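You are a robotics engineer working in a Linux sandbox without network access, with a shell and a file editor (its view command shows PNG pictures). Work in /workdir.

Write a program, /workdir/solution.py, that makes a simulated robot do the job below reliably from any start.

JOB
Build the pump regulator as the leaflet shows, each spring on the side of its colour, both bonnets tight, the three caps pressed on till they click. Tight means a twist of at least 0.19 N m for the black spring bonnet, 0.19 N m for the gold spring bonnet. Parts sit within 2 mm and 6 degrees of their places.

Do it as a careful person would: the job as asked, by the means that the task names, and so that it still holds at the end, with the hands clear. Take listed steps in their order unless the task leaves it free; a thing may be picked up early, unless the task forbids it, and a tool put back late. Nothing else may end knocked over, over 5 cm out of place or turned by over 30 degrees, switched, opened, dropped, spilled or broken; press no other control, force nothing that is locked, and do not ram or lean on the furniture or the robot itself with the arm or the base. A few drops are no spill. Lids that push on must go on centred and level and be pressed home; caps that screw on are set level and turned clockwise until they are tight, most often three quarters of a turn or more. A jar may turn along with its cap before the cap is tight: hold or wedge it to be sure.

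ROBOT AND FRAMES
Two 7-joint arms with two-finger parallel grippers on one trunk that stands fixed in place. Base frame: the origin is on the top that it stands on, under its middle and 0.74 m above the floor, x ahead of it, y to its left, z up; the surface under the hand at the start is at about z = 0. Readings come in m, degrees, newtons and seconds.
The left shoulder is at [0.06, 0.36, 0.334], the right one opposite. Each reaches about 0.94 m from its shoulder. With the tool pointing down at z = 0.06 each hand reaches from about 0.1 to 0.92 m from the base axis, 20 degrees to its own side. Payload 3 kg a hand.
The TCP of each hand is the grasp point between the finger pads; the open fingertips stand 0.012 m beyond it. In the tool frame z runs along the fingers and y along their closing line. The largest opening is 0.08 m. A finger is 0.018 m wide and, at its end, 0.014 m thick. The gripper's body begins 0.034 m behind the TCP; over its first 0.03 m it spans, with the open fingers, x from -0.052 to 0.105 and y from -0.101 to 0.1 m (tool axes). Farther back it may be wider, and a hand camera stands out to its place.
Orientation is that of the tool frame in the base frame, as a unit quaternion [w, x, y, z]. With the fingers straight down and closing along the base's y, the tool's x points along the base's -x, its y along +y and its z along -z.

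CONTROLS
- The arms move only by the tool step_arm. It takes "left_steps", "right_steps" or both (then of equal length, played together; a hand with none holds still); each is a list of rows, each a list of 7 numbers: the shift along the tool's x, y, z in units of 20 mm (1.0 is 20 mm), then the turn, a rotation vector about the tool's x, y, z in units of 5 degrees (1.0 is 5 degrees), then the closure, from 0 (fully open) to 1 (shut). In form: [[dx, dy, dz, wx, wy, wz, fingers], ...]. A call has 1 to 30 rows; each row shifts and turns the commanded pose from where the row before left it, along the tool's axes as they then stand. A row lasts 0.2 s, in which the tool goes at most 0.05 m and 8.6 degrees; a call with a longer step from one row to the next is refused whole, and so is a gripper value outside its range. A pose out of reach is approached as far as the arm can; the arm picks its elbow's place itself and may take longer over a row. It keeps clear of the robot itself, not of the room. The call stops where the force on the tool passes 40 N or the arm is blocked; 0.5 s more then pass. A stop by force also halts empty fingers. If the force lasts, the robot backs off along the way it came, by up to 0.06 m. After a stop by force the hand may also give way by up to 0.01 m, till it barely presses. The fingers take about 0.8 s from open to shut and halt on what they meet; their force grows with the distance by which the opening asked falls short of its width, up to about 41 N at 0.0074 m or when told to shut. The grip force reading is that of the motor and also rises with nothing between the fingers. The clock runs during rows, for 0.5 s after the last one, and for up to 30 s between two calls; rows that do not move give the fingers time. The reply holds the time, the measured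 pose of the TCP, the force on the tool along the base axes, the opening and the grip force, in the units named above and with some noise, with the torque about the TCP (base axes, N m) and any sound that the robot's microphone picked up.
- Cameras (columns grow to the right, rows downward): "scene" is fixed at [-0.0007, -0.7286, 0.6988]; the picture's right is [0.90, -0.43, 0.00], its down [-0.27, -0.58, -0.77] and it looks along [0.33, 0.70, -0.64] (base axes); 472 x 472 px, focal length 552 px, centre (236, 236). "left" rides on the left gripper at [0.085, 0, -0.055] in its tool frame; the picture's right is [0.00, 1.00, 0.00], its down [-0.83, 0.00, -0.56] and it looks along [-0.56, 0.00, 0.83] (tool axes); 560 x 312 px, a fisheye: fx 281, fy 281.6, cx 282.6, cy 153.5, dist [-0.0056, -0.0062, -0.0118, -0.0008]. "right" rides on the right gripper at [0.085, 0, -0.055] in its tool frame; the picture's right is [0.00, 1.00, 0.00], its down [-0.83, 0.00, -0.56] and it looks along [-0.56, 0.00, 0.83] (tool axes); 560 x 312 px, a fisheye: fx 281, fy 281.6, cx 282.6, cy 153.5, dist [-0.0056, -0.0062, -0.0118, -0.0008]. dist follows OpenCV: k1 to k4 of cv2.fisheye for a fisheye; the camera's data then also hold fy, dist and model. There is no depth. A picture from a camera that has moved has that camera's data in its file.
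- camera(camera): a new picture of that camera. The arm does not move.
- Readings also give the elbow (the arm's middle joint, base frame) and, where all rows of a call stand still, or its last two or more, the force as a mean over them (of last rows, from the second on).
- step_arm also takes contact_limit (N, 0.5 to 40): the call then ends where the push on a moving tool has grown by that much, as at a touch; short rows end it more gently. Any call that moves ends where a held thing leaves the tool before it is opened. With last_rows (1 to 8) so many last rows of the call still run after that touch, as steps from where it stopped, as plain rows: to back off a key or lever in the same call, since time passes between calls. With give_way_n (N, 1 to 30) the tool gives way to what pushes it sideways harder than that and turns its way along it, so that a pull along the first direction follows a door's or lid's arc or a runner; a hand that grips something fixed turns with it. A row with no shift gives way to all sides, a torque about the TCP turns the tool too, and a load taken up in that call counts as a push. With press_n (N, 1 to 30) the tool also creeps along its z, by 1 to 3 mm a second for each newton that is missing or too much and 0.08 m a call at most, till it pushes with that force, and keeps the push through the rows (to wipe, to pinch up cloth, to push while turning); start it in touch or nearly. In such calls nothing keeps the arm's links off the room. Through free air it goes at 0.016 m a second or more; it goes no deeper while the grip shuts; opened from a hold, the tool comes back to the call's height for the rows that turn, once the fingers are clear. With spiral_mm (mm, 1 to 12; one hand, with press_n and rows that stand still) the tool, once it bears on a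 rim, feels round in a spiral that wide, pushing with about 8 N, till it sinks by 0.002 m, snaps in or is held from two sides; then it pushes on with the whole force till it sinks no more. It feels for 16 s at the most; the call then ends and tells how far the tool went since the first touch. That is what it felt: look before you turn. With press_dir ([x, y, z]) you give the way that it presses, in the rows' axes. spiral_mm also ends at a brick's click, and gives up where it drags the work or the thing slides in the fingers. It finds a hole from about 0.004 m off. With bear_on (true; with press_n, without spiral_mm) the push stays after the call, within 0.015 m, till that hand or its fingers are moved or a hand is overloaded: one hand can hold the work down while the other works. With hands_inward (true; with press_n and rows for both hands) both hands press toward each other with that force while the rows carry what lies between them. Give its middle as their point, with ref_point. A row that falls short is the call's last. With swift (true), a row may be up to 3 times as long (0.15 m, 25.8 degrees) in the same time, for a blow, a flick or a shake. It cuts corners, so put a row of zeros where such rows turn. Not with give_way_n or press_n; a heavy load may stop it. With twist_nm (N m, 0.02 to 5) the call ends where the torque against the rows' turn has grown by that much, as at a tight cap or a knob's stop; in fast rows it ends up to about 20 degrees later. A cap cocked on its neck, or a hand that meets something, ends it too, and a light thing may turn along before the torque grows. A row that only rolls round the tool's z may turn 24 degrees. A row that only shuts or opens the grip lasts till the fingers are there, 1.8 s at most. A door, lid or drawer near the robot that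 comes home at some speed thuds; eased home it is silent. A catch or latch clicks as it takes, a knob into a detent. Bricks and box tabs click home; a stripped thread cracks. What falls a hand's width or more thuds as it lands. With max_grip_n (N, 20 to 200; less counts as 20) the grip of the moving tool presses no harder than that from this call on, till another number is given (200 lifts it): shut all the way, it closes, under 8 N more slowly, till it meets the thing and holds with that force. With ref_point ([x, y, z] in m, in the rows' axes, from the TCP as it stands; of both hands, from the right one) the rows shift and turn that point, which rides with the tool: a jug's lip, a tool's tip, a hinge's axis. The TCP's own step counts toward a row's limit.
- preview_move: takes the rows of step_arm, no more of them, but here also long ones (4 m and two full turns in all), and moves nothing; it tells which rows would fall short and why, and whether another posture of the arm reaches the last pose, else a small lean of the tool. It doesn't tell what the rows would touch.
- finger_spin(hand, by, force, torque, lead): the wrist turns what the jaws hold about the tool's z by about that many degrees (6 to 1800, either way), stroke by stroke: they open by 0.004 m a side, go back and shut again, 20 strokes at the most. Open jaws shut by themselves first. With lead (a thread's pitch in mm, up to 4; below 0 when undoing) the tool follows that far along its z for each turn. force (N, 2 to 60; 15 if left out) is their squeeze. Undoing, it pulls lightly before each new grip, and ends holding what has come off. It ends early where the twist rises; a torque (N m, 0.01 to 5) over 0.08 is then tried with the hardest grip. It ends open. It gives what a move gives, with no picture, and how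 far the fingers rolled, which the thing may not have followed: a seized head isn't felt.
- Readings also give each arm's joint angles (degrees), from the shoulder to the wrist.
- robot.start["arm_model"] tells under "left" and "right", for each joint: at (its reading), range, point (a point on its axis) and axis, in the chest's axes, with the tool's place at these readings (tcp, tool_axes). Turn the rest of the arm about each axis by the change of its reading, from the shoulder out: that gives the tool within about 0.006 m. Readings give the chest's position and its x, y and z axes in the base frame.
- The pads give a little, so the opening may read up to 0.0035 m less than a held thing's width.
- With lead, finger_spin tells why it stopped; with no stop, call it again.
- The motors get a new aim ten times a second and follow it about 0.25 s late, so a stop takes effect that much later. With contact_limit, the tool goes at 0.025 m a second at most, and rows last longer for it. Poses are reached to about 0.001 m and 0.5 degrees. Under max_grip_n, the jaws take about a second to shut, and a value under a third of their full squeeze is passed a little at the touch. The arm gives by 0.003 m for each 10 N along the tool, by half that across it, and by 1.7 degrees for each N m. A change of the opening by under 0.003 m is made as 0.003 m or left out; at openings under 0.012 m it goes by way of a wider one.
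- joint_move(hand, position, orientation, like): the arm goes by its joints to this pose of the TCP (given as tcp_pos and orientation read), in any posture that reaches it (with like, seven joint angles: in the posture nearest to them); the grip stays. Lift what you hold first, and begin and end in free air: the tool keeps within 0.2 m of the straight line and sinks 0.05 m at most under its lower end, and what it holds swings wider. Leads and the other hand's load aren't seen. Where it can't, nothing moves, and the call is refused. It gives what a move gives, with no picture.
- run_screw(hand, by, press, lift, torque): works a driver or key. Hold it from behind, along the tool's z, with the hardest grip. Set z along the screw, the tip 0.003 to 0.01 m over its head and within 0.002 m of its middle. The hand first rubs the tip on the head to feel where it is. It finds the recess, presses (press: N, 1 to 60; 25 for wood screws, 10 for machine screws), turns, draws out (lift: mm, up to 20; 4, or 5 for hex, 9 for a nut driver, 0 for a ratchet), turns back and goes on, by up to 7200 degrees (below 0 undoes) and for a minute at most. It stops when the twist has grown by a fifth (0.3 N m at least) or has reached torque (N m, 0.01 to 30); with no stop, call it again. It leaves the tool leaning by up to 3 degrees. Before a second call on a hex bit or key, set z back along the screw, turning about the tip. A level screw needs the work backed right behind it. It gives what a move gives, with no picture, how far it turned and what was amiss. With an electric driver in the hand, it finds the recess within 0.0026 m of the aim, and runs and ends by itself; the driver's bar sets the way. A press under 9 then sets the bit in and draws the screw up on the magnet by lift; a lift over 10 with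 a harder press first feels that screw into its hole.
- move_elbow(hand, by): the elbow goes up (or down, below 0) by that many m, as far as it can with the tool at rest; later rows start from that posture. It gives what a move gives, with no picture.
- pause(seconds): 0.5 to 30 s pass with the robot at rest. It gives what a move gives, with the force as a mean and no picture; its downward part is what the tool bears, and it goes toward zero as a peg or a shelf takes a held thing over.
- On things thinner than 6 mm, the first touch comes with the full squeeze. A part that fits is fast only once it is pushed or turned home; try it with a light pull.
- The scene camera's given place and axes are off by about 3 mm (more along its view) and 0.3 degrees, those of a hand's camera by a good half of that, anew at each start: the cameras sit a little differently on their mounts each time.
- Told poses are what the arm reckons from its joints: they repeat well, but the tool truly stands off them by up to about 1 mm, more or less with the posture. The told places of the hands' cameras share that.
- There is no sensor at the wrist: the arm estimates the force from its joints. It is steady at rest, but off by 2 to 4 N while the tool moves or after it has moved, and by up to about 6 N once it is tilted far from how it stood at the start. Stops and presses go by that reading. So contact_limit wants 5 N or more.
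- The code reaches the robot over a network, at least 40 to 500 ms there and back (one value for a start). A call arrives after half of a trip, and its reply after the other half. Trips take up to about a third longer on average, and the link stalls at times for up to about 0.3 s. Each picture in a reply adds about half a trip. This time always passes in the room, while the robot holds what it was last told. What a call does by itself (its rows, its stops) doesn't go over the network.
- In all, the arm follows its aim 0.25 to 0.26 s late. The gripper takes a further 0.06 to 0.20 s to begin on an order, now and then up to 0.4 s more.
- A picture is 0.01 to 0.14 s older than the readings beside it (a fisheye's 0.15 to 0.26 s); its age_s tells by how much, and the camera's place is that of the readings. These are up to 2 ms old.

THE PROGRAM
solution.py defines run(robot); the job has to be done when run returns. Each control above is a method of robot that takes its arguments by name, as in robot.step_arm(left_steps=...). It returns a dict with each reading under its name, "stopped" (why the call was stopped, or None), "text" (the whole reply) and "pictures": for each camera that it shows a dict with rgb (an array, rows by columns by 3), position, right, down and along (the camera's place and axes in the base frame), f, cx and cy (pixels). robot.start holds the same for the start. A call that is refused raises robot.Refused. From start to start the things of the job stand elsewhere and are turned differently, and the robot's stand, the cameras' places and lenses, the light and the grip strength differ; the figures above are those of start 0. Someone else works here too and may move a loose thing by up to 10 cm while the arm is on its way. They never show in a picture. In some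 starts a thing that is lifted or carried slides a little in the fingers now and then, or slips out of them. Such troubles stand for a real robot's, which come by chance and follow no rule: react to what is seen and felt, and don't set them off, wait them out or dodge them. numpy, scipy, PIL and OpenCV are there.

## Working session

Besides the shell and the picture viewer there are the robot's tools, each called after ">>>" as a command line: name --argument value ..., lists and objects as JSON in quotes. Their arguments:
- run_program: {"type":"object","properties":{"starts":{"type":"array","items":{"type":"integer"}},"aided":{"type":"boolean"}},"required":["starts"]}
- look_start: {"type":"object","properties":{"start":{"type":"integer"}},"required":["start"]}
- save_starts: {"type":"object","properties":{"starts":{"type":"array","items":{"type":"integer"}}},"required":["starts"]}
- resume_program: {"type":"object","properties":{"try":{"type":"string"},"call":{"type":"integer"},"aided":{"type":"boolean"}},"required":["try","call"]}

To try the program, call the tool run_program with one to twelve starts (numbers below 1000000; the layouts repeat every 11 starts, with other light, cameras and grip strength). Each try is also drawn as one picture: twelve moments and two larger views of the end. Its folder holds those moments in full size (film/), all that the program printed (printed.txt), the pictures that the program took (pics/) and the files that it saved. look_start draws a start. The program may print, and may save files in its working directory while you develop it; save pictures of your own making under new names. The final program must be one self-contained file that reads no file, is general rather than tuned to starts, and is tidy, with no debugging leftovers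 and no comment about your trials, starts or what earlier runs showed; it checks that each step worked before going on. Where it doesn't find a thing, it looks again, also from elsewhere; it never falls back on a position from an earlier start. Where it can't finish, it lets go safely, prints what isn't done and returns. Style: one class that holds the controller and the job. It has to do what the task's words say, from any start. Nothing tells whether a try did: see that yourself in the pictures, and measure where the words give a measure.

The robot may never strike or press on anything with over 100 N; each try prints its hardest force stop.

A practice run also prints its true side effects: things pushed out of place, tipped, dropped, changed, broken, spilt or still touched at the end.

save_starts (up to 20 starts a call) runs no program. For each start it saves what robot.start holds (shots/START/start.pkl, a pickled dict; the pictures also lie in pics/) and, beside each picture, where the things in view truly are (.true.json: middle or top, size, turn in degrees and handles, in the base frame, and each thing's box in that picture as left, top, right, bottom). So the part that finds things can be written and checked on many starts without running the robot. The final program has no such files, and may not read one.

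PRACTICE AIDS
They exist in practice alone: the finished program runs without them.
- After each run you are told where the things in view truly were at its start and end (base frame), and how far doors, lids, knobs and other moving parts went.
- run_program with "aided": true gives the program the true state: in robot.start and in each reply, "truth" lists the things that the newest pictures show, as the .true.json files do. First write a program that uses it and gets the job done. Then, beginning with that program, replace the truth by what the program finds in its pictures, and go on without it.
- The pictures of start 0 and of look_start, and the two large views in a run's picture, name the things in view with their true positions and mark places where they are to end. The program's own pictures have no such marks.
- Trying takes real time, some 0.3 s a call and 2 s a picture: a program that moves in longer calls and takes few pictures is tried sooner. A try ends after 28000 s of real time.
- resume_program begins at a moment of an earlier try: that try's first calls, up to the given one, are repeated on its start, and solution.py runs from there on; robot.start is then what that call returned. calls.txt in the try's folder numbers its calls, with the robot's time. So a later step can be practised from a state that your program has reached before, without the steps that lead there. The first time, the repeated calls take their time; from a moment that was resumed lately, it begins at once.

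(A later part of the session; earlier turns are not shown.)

```bash
cd /workdir; sed -n 340,661p src/10_core.py
```

```text
            if np.linalg.norm(at - place) < within and askew < 0.6:
                break
            self.move(hand, place, axes, 0.01)

    def set_jaws(self, hand, opening, **options):
        self.closure[hand] = float(np.clip(1 - opening / 0.08, 0, 1))
        self.play(hand, self.still(hand), **options)

    def route(self, hand, goal, goal_axes):
        """Poses that swing the tool about its shoulder to a goal, no higher than the bench's things ask."""
        start, axes = self.pose(hand)
        yaw, tilt, roll = np.transpose([self.angles(axes), self.angles(goal_axes)])
        base, side = self.shoulder(hand), SIDE[hand]
        reach = [np.linalg.norm((p - base)[:2]) for p in (start, goal)]
        azimuth = np.array([self.bearing(p - base) for p in (start, goal)])
        wrist = self.wrap(side * (yaw - azimuth), np.array([self.now[hand + '_joint angles'][6], -45]))
        count = int(min(22, max(np.linalg.norm(goal - start) / 0.045, np.ptp(wrist) / 16,
                                np.ptp(azimuth) / 8, np.ptp(tilt) / 8))) + 1
        share = np.linspace(0, 1, 3 * count + 1)
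        swing, radius, wrist, tilt, roll, level = (np.interp(share, (0, 1), ends) for ends in
                                                   (azimuth, reach, wrist, tilt, roll, (start[2], goal[2])))
        if count > 4:
            radius = np.maximum(radius, np.interp(share, (0, 0.2, 0.8, 1), (reach[0], 0.31, 0.31, reach[1])))
        places = base + radius[:, None] * np.array([self.heading(a) for a in swing])
        frames = self.frame(swing + side * wrist, tilt, roll)
        wide = self.swollen(self.relief(), 0.016)
        cloud = places[:, None] + self.load_points(hand) @ frames.transpose(0, 2, 1)
        need = np.maximum(level, self.depth_in(np.maximum(wide, np.minimum(self.own_maps[-1], 0.15)), cloud) + 0.008)
        need = np.max([np.pad(need, 3, 'edge')[k:k + len(need)] for k in range(7)], 0)
        places[:, 2] = np.minimum(np.maximum.accumulate(need), np.maximum.accumulate(need[::-1])[::-1])
        places, frames = places[::3], frames[::3]
        joints, _ = self.inverse(hand, places, frames)
        places[:, 2] += max(0.0, self.depth_in(wide, self.arm_points(hand, joints)).max())
        return list(zip(places, frames)) + [(goal, goal_axes)]

    def reachable(self, hand, poses):
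        try:
            reply = self.robot.preview_move(**{hand + '_steps': self.rows(hand, poses, 9.0, 179.0)})
        except self.robot.Refused:
            return False
        log('   preview', len(poses), reply['text'][:130].replace('\n', ' ')) if 'fall short' in reply['text'] else None
        return not any('fall short' in key for key in reply)

    def travel(self, hand, goal, axes):
        """Takes the tool to a pose in free air."""
        poses = self.route(hand, goal, axes)
        stop = self.play(hand, self.rows(hand, poses, 0.03 if self.held else 0.045))
        miss = np.linalg.norm(self.pose(hand)[0] - goal)
        log('travel', hand, goal, np.round(self.angles(axes)), 'top', round(max(p[2] for p, _ in poses), 3), 'miss', round(miss, 4), stop, self.now[hand + '_joint angles'])
        return stop is None and miss < 0.012

    def lift(self, hand, goal, step=0.01):
        """Raises the tool to a place; if the robot itself is in the way, it steps aside first."""
        for _ in range(2):
            stop = self.move(hand, goal, step=step)
            at, tool = self.pose(hand)
            if at[2] > goal[2] - 0.01 or 'force' in str(stop):
                return
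        room, cloud = self.swollen(self.relief(), 0.002), at + self.load_points(hand) @ tool.T
        log('   sidestep', at, stop)
        for size, turn, rise in product((0.05, 0.1), (0, 45, -45, 90, -90, 135, -135, 180), (0.02, 0.0)):
            way = np.linspace(0.1, 1, 19)[:, None, None] * (size * self.heading(turn) + rise * UP)
            aside = at + way[-1, 0]
            poses = [(aside, tool), (aside * [1, 1, 0] + max(goal[2], aside[2]) * UP, tool)]
            if self.depth_in(room, cloud + way).max() < 0 and self.reachable(hand, poses):
                self.play(hand, self.rows(hand, poses, step))
                return

    def swing(self, hand, x, y, z, yaw):
        """Goes by the joints to a pose high over the hand's own side, and arrives with the elbow up."""
        place, axes = np.array([x, SIDE[hand] * y, z]), self.frame(SIDE[hand] * yaw)
        joints = np.degrees(self.inverse(hand, place[None], axes[None])[0][0])
        try:
            self.note(self.robot.joint_move(hand=hand, position=place.tolist(), like=joints.tolist(),
                                            orientation=np.roll(Rotation.from_matrix(axes).as_quat(), 1).tolist()))
        except self.robot.Refused:
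            self.travel(hand, place, axes)
        log('swing', hand, self.now[hand + '_joint angles'], self.now['stopped'], self.now['t'])

    def retire(self, hand, station=READY):
        """Takes a hand up and out of the work, straight up and leaning if its wrist is caught, and on to a station."""
        at, tool = self.pose(hand)
        hinge = self.heading(self.bearing(at - self.shoulder(hand)) - 90)
        goals = [(np.array(READY[:3]) * [1, SIDE[hand], 1], self.frame(0.0))]
        goals += [(at * [1, 1, 0] + 0.42 * UP, Rotation.from_rotvec(lean * hinge, degrees=True).as_matrix() @ tool)
                  for lean in (0, 20, -20, 40, -40)]
        for goal in goals:
            if self.reachable(hand, self.route(hand, *goal)) and self.travel(hand, *goal):
                break
        else:
            self.lift(hand, self.pose(hand)[0] * [1, 1, 0] + 0.42 * UP, 0.02)
        if self.pose(hand)[0][2] < 0.32:
            raise self.Failed(f'the {hand} arm finds no way out')
        self.swing(hand, *station)

    def use(self, hand):
        """Parks the other hand and brings this one out; straightens its arm if the elbow has drifted aside."""
        if self.active != hand:
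            if self.active:
                self.retire(self.active, PARKED)
            self.active = hand
            self.body = self.cameras[hand].get('body', self.body)
            self.swing(hand, *READY)
        elif self.elbow_aside(hand) > (60 if self.held else 40):
            self.retire(hand)

    def elbow_aside(self, hand):
        return abs(self.now[hand + '_joint angles'][2])

    def either_hand(self):
        """Both hands, with what it costs to change over to one."""
        return {hand: 0.5 * (hand != self.active) for hand in SIDE}

    def hands_for(self, step):
        """The hands that can bring a step's part right down into its port."""
        place = self.port(step.side) + (step.low + PARTS[step.kind].grip) * MM * UP
        return [hand for hand in SIDE if (hand, step) not in self.unfit
                and self.inverse(hand, place[None], self.frame([0.0]))[1][0] > 0] or list(SIDE)

    # ---------------------------------------------------------------- grasps

    def stance(self, thing):
        rise = thing['axis'][2]
        return 'upright' if rise > 0.95 else 'inverted' if rise < -0.95 else 'lying'

    @staticmethod
    def tip_reach(lean):
        """How far the corner of a leaning finger stands beyond the grasp point."""
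        return (12 * np.cos(np.radians(lean)) + 9 * np.sin(np.radians(abs(lean)))) * MM

    def grasp_options(self, thing):
        """Ways to take a part: (cost, grasp point, (yaw, tilt, roll), jaw opening); dearer if it is then hidden."""
        lying = self.stance(thing) == 'lying'
        options = self.side_grasps(thing) + self.end_grasps(thing) if lying else self.top_grasps(thing)
        options += self.skew_grasps(thing) if self.stance(thing) != 'upright' else []
        _, points, angles, _ = (np.array(column) for column in zip(*options))
        hidden = self.hidden(thing, points + 0.06 * UP, self.frame(*angles.T))
        return [(cost + 3 * blind, *rest) for blind, (cost, *rest) in zip(hidden, options)]

    def tips_height(self, thing, tilt):
        """How high over the bench the fingertips take a standing part, the hand clear of the bench; or None."""
        part = PARTS[thing['kind']]
        if self.stance(thing) == 'inverted':
            low, high, _ = max(part.rings, key=lambda ring: ring[2])
            return thing['foot'][2] - min(high - 1.5, low + 16) * MM
        lowest = (self.hand_points(0.04) @ self.frame(0.0, tilt)[2]).min() + self.tip_reach(tilt)
        least = max(part.grip - 12, (0.002 - lowest - thing['foot'][2]) / MM)
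        for tips in np.arange(least, part.rings[-1][1], 0.5):
            if max((radius, high) for _, high, radius in part.rings if high > tips - 1)[1] >= tips + 4:
                return thing['foot'][2] + tips * MM
        return None

    def top_grasps(self, thing):
        """Grasps of a standing part; one that stands on its head is taken aslant, so that it can be laid down."""
        widest, options = 2 * MM * max(ring[2] for ring in PARTS[thing['kind']].rings), []
        tilts = {33: 0, 27: 2, -48: 0, -42: 2, 0: 12}
        if self.stance(thing) == 'upright':
            tilts = {tilt: 4 * bool(tilt) + abs(tilt) / 12 for tilt in GRASP_TILTS}
        for tilt, cost in tilts.items():
            tips = self.tips_height(thing, tilt)
            for yaw, shift in product(range(0, 360, 10), (0, 0.004, -0.004)) if tips else ():
                point = thing['foot'] * [1, 1, 0] + (tips + self.tip_reach(tilt)) * UP
                point += (shift + 0.003 * (tilt < -45)) * self.heading(yaw)
                options += [(cost + extra + 300 * abs(shift), point, (yaw, tilt, 0), widest + gap)
                            for gap, extra in ((0.016, 0.0), (0.008, 0.7))]
        return options

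    def side_grasps(self, thing):
        """Grasps across a lying part; those that let it be stood up cost least, then those that let it be raised."""
        part, length, axis, options = PARTS[thing['kind']], self.length(thing['kind']), thing['axis'], []
        widest, hull = 2 * MM * max(ring[2] for ring in part.rings), np.vstack(self.hulls(thing, 12))
        best = max(0.017, min(part.grip * MM - 0.004, length * 0.68)) if axis[2] > -0.5 else length * 0.65
        stations = {best: 0.0, **({length * 0.5: 1.5, length * 0.3: 3.0} if length > 0.03 else {length + 0.003: 1.5})}
        slopes = [90 - share * (self.safe_slant(thing['kind']) - 1) for share in (0, 0.5, 1)]
        slopes = np.radians(slopes + [slope for slope in part.lies if slope > self.slope(axis[2]) + 10])[:, None]
        for gap, extra in ((0.024, 0.0), (0.012, 0.7)):
            points = self.hand_points(widest + gap)
            fingers = points[points[:, 2] > -0.01]
            for sign, roll, lean in product((1, -1), SIDE_ROLLS, SIDE_LEANS):
                angles = (self.bearing(-sign * axis), sign * lean, roll)
                axes, back = self.frame(*angles), self.frame(angles[0], 0, roll)[:, 2]
                ups = np.sin(slopes) * axis + np.cos(slopes) * self.unit(axis * (axes[:, 2] @ axis) - axes[:, 2])
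                lowest = (points @ (ups @ axes).T).min(0)
                for station, cost in stations.items():
                    point = thing['foot'] + axis * station
                    rise = max(0.0, 0.002 - (point[2] + (fingers @ axes[2]).min())) / -back[2]
                    point = point - rise * back
                    fits = ((hull - point) @ axes[:, 2]).min() > -0.032 and point[2] + (points @ axes[2]).min() > 0
                    if fits and rise < self.tip_reach(lean) - 0.0035:
                        rests = lowest - ((hull - point) @ ups.T).min(0) > 0.002
                        if rests[:3].any() and lean > 15:
                            cost += 1.2 * rests.argmax() + abs(lean - 40) / 15
                        else:
                            cost += (6 if rests[3:].any() else 10) + abs(lean - 20) / 20
                        options.append((cost + extra + abs(roll) / 8, point, angles, widest + gap))
        return options

    def end_grasps(self, thing):
        """Grasps from end to end of a lying part, good for carrying it elsewhere."""
        rings = PARTS[thing['kind']].rings
        span, tips = rings[-1][1] * MM, 0.002
        if span > 0.074:
            span, tips = rings[-1][0] * MM, self.middle(thing)[2] + (rings[-1][2] + 1.5) * MM
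        centre = (thing['foot'] + thing['axis'] * span / 2) * [1, 1, 0]
        return [(13 + abs(tilt) / 10, centre + UP * (tips + self.tip_reach(tilt)),
                 (self.bearing(thing['axis']) + turn, tilt, 0), min(0.08, span + 0.014))
                for turn in (90, -90) for tilt in (0, 10, -10, 20, -20, -30)]

    def skew_grasps(self, thing):
        """Grasps from any side of a fallen part, good only for getting it out of a corner."""
        hull, middle, points = np.vstack(self.hulls(thing, 12)), self.middle(thing), self.hand_points(0.04)
        options = []
        for tilt, yaw in product(GRASP_TILTS, range(0, 360, 10)):
            axes, reach = self.frame(yaw, tilt), self.tip_reach(tilt)
            level = max(hull[:, 2].min() + reach, -(points @ axes[2]).min(), middle[2] + reach - 0.012) + 0.002
            point, span = middle * [1, 1, 0] + level * UP, 0.004 * np.ceil(np.ptp(hull @ axes[:, 1]) / 0.004)
            if level - reach < middle[2] - 0.002 and span < 0.07 and ((hull - point) @ axes[:, 2]).min() > -0.032:
                options += [(18 + abs(tilt) / 10 + 300 * abs(shift), point + shift * self.heading(yaw),
                             (yaw, tilt, 0), span + 0.01) for shift in (0, 0.004, -0.004)]
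        return options

    def rank(self, options, heights, hands):
        """Yields (cost, hand, option) for those that are free and in reach, the best first; hands come with a cost."""
        maps = [self.swollen(heights, margin) for margin in MARGINS]
        options, waiting = sorted(options, key=lambda option: option[0]), []
        for first in range(0, len(options), 300):
            waiting = sorted(waiting + self.rate(options[first:first + 300], maps, hands), key=lambda entry: entry[0])
            bound = options[first + 300][0] + 4 if first + 300 < len(options) else np.inf
            while waiting and waiting[0][0] <= bound:
                yield waiting.pop(0)

    def rate(self, options, maps, hands):
        """Adds to the options' costs what comes of little room, joints near their ends and a strained arm."""
        places = np.array([option[1] for option in options])
        frames = self.frame(*np.transpose([option[2] for option in options]))
        openings = np.array([option[3] for option in options])
        ways = self.way_out(places, frames)
        room, own_room = np.zeros((2, len(options)))
        for opening in set(openings):
            chosen = openings == opening
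            cloud = places[chosen, None] + self.hand_points(opening) @ frames[chosen].transpose(0, 2, 1)
            room[chosen] = self.clearance(maps, cloud)
            under_plate = np.clip(0.085 - cloud[..., 2:], 0, 0.022) * (np.abs(cloud[..., 1:2]) < 0.036)
            own_room[chosen] = self.clearance(self.own_maps, cloud + under_plate * (ways[chosen, None] - UP))
        free, rated = np.flatnonzero((room > 0) & (own_room > 0)), []
        for hand in hands if len(free) else ():
            joints, slack = self.inverse(hand, places[free], frames[free])
            slack = np.minimum(slack, self.inverse(hand, (places + 0.06 * ways)[free], frames[free])[1])
            arm_room = self.clearance(maps, self.arm_points(hand, joints))
            for k, spare, arm, extra in zip(free, slack, arm_room, self.strain(hand, joints) + hands[hand]):
                if spare > 0 and arm > 0.005:
                    cost = options[k][0] + 0.016 / room[k] + 0.016 / arm + 0.016 / own_room[k]
                    rated.append((cost + 12 / (min(spare, 30) + 2) + extra, hand, options[k]))
        return rated

    def choose(self, options, heights, hands, hover=0.06, suits=None, again=True):
        """The best option that suits and that the robot confirms, as (hand, point, axes, opening); or None."""
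        refused, asked = list(self.blocked), 0
        for _, hand, (_, point, angles, opening) in self.rank(options, heights, hands):
            if any(hand == h and np.abs(self.wrap(np.subtract(angles, a))).max() < span
                   and np.linalg.norm(point - p) < 0.02 for h, p, a, span in refused):
                continue
            axes = self.frame(*angles)
            if not suits or suits(point, axes):
                self.use(hand)
                log('  try', round(_, 1), hand, point, np.round(angles), opening)
                above = point + hover * self.way_out(point, axes)
                if self.reachable(hand, self.route(hand, above, axes) + [(point, axes)]):
                    log('chosen', 'after', len(refused))
                    return hand, point, axes, opening
                asked += 1
            refused.append((hand, point, angles, 5))
            if asked > 50:
                break
        if asked and again:
            self.retire(self.active)
            return self.choose(options, heights, hands, hover, suits, False)
        return None

    def slopes_held(self):
        """The slope of the held part's axis at each of the TILTS of the tool."""
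        return self.slope(self.frame(0.0, TILTS)[:, 2] @ self.held['axis'])

    def resting_tilt(self, hand):
        """The tilt at which the hand sets its part down as nearly upright as it can, and the tool's height then."""
        kind, ups = self.held['kind'], self.frame(0.0, TILTS)[:, 2]
        heights = -(np.vstack(self.hulls(self.held)) @ ups.T).min(0)
        possible = heights + (self.hand_points(self.opening(hand)) @ ups.T).min(0) > 0.0012
        for slope in (90, *PARTS[kind].lies):
            askew = np.where(possible, np.abs(self.slopes_held() - slope), 999)
            if askew.min() <= (self.safe_slant(kind) if slope == 90 else 8):
                break
        best = np.argmin(askew + 0.01 * np.abs(TILTS))
        return TILTS[best], heights[best]

    def resting_options(self, hand):
        """Ways to set the held part down on a free spot."""
        tilt, height = self.resting_tilt(hand)
        here, middle = self.pose(hand)[0], self.middle(self.held)
        free = self.swollen(np.maximum(self.relief(), self.own), 0.045)
        wanted = [thing['foot'] for thing in self.loose() if thing['kind'] == self.steps_left()[0].kind]
        spots = []
        for spot in self.grid((0.14, 0.55), (-0.49, 0.5), 0.035).reshape(-1, 3):
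            apart = min(np.linalg.norm(spot - self.port(side)) for side in (1, 0, -1))
            reach = np.linalg.norm(spot - self.shoulder(hand))
            if self.at_points(free, spot) == 0 and apart > 0.125 and reach > 0.33:
                cost = 8 * np.linalg.norm((spot - here)[:2]) + 5 * apart + 25 * max(0.0, reach - 0.6)
                spots.append((cost + 4 * any(np.linalg.norm(spot - foot) < 0.15 for foot in wanted), spot))
        options = []
        for cost, spot in sorted(spots, key=lambda entry: entry[0])[:60]:
            for yaw in range(0, 360, 30):
                point = spot - self.frame(yaw, tilt) @ middle * [1, 1, 0] + height * UP
                options.append((cost, point, (yaw, tilt, 0), min(0.08, self.opening(hand) + 0.016)))
        return options

    def handy(self, thing, maps):
        """Tells whether a part would lie open to one of its best grasps, for a hand that can fit it."""
        hands = self.hands_for(next(step for step in self.steps_left() if step.kind == thing['kind']))
        options = sorted(self.grasp_options(thing), key=lambda option: -option[0])
        best = {round(option[2][0] / 90) % 4: option for option in options if option[0] < options[-1][0] + 2}
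        return any(cost < option[0] + 6
                   for cost, _, option in self.rate(list(best.values()), maps, dict.fromkeys(hands, 0)))
```

```bash
cd /workdir; cat dev/st.sh; dev/st.sh 044_start97 "spring seat -1" "red regulator" 140 200
```

```text
#!/bin/bash
# one step's log: dev/st.sh run from to [lines] [width] [exclude]
sed -e 's/np.float64//g; s/np.float32//g' /workdir/runs/$1/log.txt | awk -v a="===== $2" -v b="===== $3" '$0 ~ a {f=1} $0 ~ b {f=0} f' | grep -v -E "${6:-blob|holes|^chosen|arrived 0.028|^swing}" | head -${4:-70} | cut -c1-${5:-175}
===== spring seat -1 674.0
UPSET the part is out of reach
look round [ 0.3218 -0.1912  0.0097]
travel right [ 0.44 -0.44  0.36] [-0.  0.  0.] top 0.36 miss 0.002 None [18.6, -33.7, -27.0, 143.4, -15.9, 67.9, 2.0]
  try 0.0 left [ 0.2918 -0.1912  0.14  ] [0 0 0] 0.08
travel left [ 0.2918 -0.1912  0.14  ] [-0.  0.  0.] top 0.36 miss 0.0019 None [35.8, 28.0, 32.3, 116.1, -22.1, 42.0, 81.9]
  [pic 66 look_round t=695.5]
  try 0.0 left [ 0.3368 -0.2172  0.14  ] [120   0   0] 0.08
travel left [ 0.3368 -0.2172  0.14  ] [120.   0.   0.] top 0.14 miss 0.0017 None [10.1, 54.9, 65.1, 103.0, -57.0, 62.2, -143.1]
  [pic 67 look_round t=706.1]
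travel left [0.44 0.44 0.36] [-0.  0.  0.] top 0.36 miss 0.0043 None [-138.4, 42.6, 135.2, 141.4, -30.0, 73.9, 14.1]
  try 0.0 left [ 0.3368 -0.1653  0.14  ] [240   0   0] 0.08
travel left [ 0.3368 -0.1653  0.14  ] [-120.    0.    0.] top 0.36 miss 0.0028 None [34.3, 26.6, 28.5, 116.7, -18.9, 41.4, -45.0]
  [pic 68 look_round t=728.5]
         truth red regulator spring upright [ 0.1579 -0.0611  0.018 ] err [-1.1  0.9  0. ] tilt 0 age 0
         truth red tamper cap upright [0.1608 0.1773 0.009 ] err [-0.2  0.3  0. ] tilt 0 age 0
         truth green tamper cap upright [ 0.1112 -0.0797  0.009 ] err [-1.8  1.3  0. ] tilt 0 age 0
         truth green regulator spring upright [0.252  0.0257 0.018 ] err [-0.   0.7  0. ] tilt 0 age 0
         truth gold spring bonnet lying [0.4245 0.2338 0.0194] err [0.5 0.8 0.4] tilt 89 age 0
         truth black spring bonnet lying [ 0.4514 -0.3417  0.0174] err [-0.6  1.3  0.4] tilt 89 age 0
         truth spring guide upright [0.3092 0.0577 0.0105] err [ 0.2 -0.3 -0.5] tilt 0 age 0
         truth spring guide upright [ 0.1278 -0.1501  0.0105] err [-2.2  0.9 -0.5] tilt 0 age 0
         truth spring seat lying [ 0.322  -0.1913  0.0097] err [-0.  -0.3  0.7] tilt 133 age 0
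UPSET the part is out of reach
look round [ 0.322  -0.1913  0.0097]
  try 0.0 left [ 0.292  -0.1913  0.14  ] [0 0 0] 0.08
travel left [ 0.292  -0.1913  0.14  ] [-0.  0.  0.] top 0.14 miss 0.0006 None [57.9, 23.8, 9.5, 117.0, -6.0, 39.5, 71.3]
  [pic 69 look_round t=736.1]
  try 0.0 left [ 0.337  -0.2172  0.14  ] [120   0   0] 0.08
travel left [ 0.337  -0.2172  0.14  ] [120.   0.   0.] top 0.141 miss 0.0011 None [20.7, 42.1, 49.3, 104.6, -39.8, 52.3, -151.8]
  [pic 70 look_round t=746.8]
travel left [0.44 0.44 0.36] [-0.  0.  0.] top 0.36 miss 0.0014 None [-37.3, -32.1, 22.5, 143.3, 12.9, 67.1, -22.9]
  try 0.0 left [ 0.337  -0.1653  0.14  ] [240   0   0] 0.08
travel left [ 0.337  -0.1653  0.14  ] [-120.    0.    0.] top 0.36 miss 0.0017 None [34.0, 26.1, 28.9, 117.3, -18.7, 40.9, -45.2]
  [pic 71 look_round t=767.6]
   flip 0.7 0.36
         truth red regulator spring upright [ 0.1579 -0.0611  0.018 ] err [-1.1  0.9  0. ] tilt 0 age 0
         truth red tamper cap upright [0.1608 0.1773 0.009 ] err [-0.2  0.3  0. ] tilt 0 age 0
         truth green tamper cap upright [ 0.1112 -0.0797  0.009 ] err [-1.8  1.3  0. ] tilt 0 age 0
         truth green regulator spring upright [0.252  0.0257 0.018 ] err [-0.   0.7  0. ] tilt 0 age 0
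         truth gold spring bonnet lying [0.4245 0.2338 0.0194] err [0.5 0.8 0.4] tilt 89 age 0
         truth black spring bonnet lying [ 0.4514 -0.3417  0.0174] err [-0.6  1.3  0.4] tilt 89 age 0
         truth spring guide upright [0.3092 0.0577 0.0105] err [ 0.2 -0.3 -0.5] tilt 0 age 0
         truth spring guide upright [ 0.1278 -0.1501  0.0105] err [-2.2  0.9 -0.5] tilt 0 age 0
         truth spring seat inverted [ 0.3219 -0.1928  0.0075] err [-0.1 -1.8 -1.5] tilt 133 age 0
travel left [0.44 0.44 0.36] [-0.  0.  0.] top 0.36 miss 0.0026 None [-11.0, -30.0, -0.6, 143.9, -0.6, 65.8, -11.3]
  try 1.2 right [ 0.3219 -0.1998  0.0222] [270 -48   0] 0.037000000000000005
travel right [ 0.3219 -0.1998  0.0822] [-90. -48.   0.] top 0.36 miss 0.0022 None [1.7, 2.7, 12.8, 167.0, 95.1, 45.7, 13.2]
  [pic 72 view_from_above t=787.7]
   confirm spring seat fit 0.98 seen 0.97 edges 0.8 [-0.1  0.7  0. ]
         truth spring seat inverted [ 0.3217 -0.1921  0.0075] err [-0.3 -1.1 -1.5] tilt 133 age 0
   flip 0.8 0.8
  [pic 73 pick t=791.5]
   confirm spring seat fit 0.98 seen 0.97 edges 0.77 [ 0.2 -0.3  0. ]
         truth spring seat inverted [ 0.3219 -0.1924  0.0075] err [-0.1 -1.4 -1.5] tilt 133 age 0
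   flip 0.77 0.77
   arrived 0.0 [-0.3  0.6  0.2]
   shut [ 0.3215 -0.1987  0.0225] F [-0.4 -0.8  2.3] T [0.09, 0.01, 0.21] w 0.0192 28.0 None t 795.7
  try 3.8 right [ 0.385  -0.4692  0.0185] [90. 36.  0.] 0.035199999999999995
travel right [ 0.385  -0.4692  0.0535] [90. 36.  0.] top 0.082 miss 0.001 None [-38.3, 14.8, 9.1, 150.5, 43.9, 43.3, -159.0]
   arrived 0.01 [-0.2  0.5  0. ]
   arrived -0.006 [ 0.7 -0.6  6.3]
   set down 0.3 [ 0.3857 -0.4698  0.0188] F [-1.2 -1.3  0.7] T [0.07, -0.25, 0.29] w 0.0192 28.1 stopped in row 9 (right hand): the force on the tool changed by as much as was asked; the commanded pos
travel right [ 0.44 -0.44  0.36] [-0.  0.  0.] top 0.36 miss 0.001 None [-55.7, -37.8, 38.0, 142.4, 23.3, 70.6, -32.2]
  try 1.7 left [ 0.3857 -0.4461  0.017 ] [-90.  33.   0.] 0.045
travel left [ 0.3857 -0.4461  0.077 ] [-90.  33.   0.] top 0.36 miss 0.0046 None [53.1, 74.0, 25.4, 52.5, -12.8, 26.9, -25.6]
   elbow [56.8, 72.6, 18.6, 52.7, -1.8, 26.5, -30.5] 837.6
  [pic 74 view_from_above t=838.9]
      review spring seat 0.13 fit 0.63 seen 0.95 [-0.5 -3.   0. ]
   confirm spring seat fit 0.63 seen 0.95 edges 0.5 [-0.2 -3.9  0. ]
         truth spring seat lying [ 0.3855 -0.4594  0.0105] err [-0.5 -0.4  1.5] tilt 133 age 0
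UPSET the part lies a little otherwise
  try 1.7 left [ 0.3856 -0.4499  0.017 ] [-91.  33.   0.] 0.045
travel left [ 0.3856 -0.4499  0.077 ] [-91.  33.   0.] top 0.08 miss 0.0004 None [57.2, 74.1, 19.0, 50.4, -1.9, 27.6, -31.5]
  [pic 75 view_from_above t=842.9]
   confirm spring seat fit 0.71 seen 0.96 edges 0.48 [0.3 0.  0. ]
         truth spring seat lying [ 0.3857 -0.4594  0.0105] err [-0.3 -0.4  1.5] tilt 133 age 0
  [pic 76 pick t=847.8]
   confirm spring seat fit 0.8 seen 0.97 edges 0.5 [-0.1 -0.1  0. ]
         truth spring seat lying [ 0.3857 -0.4595  0.0105] err [-0.3 -0.5  1.5] tilt 133 age 0
UPSET the part lies a little otherwise
  try 1.7 left [ 0.3849 -0.45    0.017 ] [-85.  33.   0.] 0.045
travel left [ 0.3849 -0.45    0.077 ] [-85.  33.   0.] top 0.077 miss 0.0006 None [59.2, 72.7, 15.1, 52.4, -2.1, 25.2, -23.8]
  [pic 77 view_from_above t=851.9]
   confirm spring seat fit 0.7 seen 0.96 edges 0.5 [-0.1 -0.2  0. ]
         truth spring seat lying [ 0.3856 -0.4596  0.0105] err [-0.4 -0.6  1.5] tilt 133 age 0
  [pic 78 pick t=857.8]
   confirm spring seat fit 0.8 seen 0.97 edges 0.52 [-0.2  0.1  0. ]
         truth spring seat lying [ 0.3854 -0.4595  0.0105] err [-0.6 -0.5  1.5] tilt 133 age 0
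UPSET the part lies a little otherwise
  try 1.7 left [ 0.3839 -0.4501  0.017 ] [-81.  33.   0.] 0.045
travel left [ 0.3839 -0.4501  0.077 ] [-81.  33.   0.] top 0.077 miss 0.0009 None [61.2, 72.2, 11.8, 53.2, -2.4, 23.3, -17.5]
  [pic 79 view_from_above t=861.8]
   confirm spring seat fit 0.7 seen 0.96 edges 0.48 [-0.1 -0.2  0. ]
         truth spring seat lying [ 0.3853 -0.4597  0.0105] err [-0.7 -0.7  1.5] tilt 133 age 0
  [pic 80 pick t=865.7]
   confirm spring seat fit 0.8 seen 0.97 edges 0.48 [ 0.  -0.1  0. ]
         truth spring seat lying [ 0.3853 -0.4598  0.0105] err [-0.7 -0.8  1.5] tilt 133 age 0
UPSET the part lies a little otherwise
  try 1.7 left [ 0.3832 -0.4505  0.017 ] [-77.  33.   0.] 0.045
travel left [ 0.3832 -0.4505  0.077 ] [-77.  33.   0.] top 0.077 miss 0.0001 None [62.8, 71.6, 9.2, 54.0, -2.4, 22.4, -12.0]
  [pic 81 view_from_above t=869.7]
   confirm spring seat fit 0.71 seen 0.96 edges 0.5 [-0.2  0.5  0. ]
         truth spring seat lying [ 0.3851 -0.4593  0.0105] err [-0.9 -0.3  1.5] tilt 133 age 0
  [pic 82 pick t=873.6]
   confirm spring seat fit 0.79 seen 0.97 edges 0.47 [ 0.2 -0.5  0. ]
         truth spring seat lying [ 0.3853 -0.4599  0.0105] err [-0.7 -0.9  1.5] tilt 133 age 0
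UPSET the part lies a little otherwise
  try 1.7 left [ 0.383  -0.4507  0.017 ] [-76.  33.   0.] 0.045
travel left [ 0.383  -0.4507  0.077 ] [-76.  33.   0.] top 0.077 miss 0.0005 None [63.2, 71.2, 8.3, 54.7, -2.8, 21.5, -10.6]
  [pic 83 view_from_above t=877.7]
   confirm spring seat fit 0.7 seen 0.96 edges 0.49 [ 0.2 -0.1  0. ]
         truth spring seat lying [ 0.3855 -0.46    0.0105] err [-0.5 -1.   1.5] tilt 133 age 0
  [pic 84 pick t=883.9]
   confirm spring seat fit 0.81 seen 0.97 edges 0.52 [-0.1  0.1  0. ]
         truth spring seat lying [ 0.3854 -0.4599  0.0105] err [-0.6 -0.9  1.5] tilt 133 age 0
UPSET the part lies a little otherwise
  try 1.7 left [ 0.383  -0.4507  0.017 ] [-75.  33.   0.] 0.045
travel left [ 0.383  -0.4507  0.077 ] [-75.  33.   0.] top 0.077 miss 0.0004 None [63.7, 71.3, 7.5, 54.3, -2.8, 22.0, -8.7]
  [pic 85 view_from_above t=887.8]
      review spring seat 0.13 fit 0.69 seen 0.96 [-0.5  1.5  0. ]
   confirm spring seat fit 0.69 seen 0.96 edges 0.49 [-0.3  0.3  0. ]
         truth spring seat lying [ 0.3852 -0.4596  0.0105] err [-0.8 -0.6  1.5] tilt 133 age 0
  [pic 86 pick t=891.7]
   confirm spring seat fit 0.79 seen 0.97 edges 0.5 [-0.  -0.1  0. ]
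         truth spring seat lying [ 0.3851 -0.4597  0.0105] err [-0.9 -0.7  1.5] tilt 133 age 0
UPSET the part lies a little otherwise
  try 3.4 left [ 0.3806 -0.4512  0.0211] [-71.  33.   8.] 0.033
travel left [ 0.3806 -0.4512  0.0811] [-71.  33.   8.] top 0.081 miss 0.0003 None [71.1, 70.4, -4.3, 55.2, -7.0, 21.5, 3.4]
  [pic 87 view_from_above t=895.9]
      review spring seat 0.13 fit 0.66 seen 0.96 [-0.5  1.   0. ]
   confirm spring seat fit 0.66 seen 0.96 edges 0.49 [ 0.1 -0.4  0. ]
         truth spring seat lying [ 0.3852 -0.46    0.0105] err [-0.8 -1.   1.5] tilt 133 age 0
  [pic 88 pick t=900.8]
   confirm spring seat fit 0.77 seen 0.97 edges 0.51 [-0.2  0.1  0. ]
         truth spring seat lying [ 0.3849 -0.4599  0.0105] err [-1.1 -0.9  1.5] tilt 133 age 0
UPSET the part lies a little otherwise
  try 3.4 left [ 0.3802 -0.4516  0.0211] [-69.  33.   8.] 0.033
travel left [ 0.3802 -0.4516  0.0811] [-69.  33.   8.] top 0.081 miss 0.0008 None [71.8, 70.4, -5.4, 55.1, -7.1, 21.8, 5.8]
  [pic 89 view_from_above t=904.8]
```

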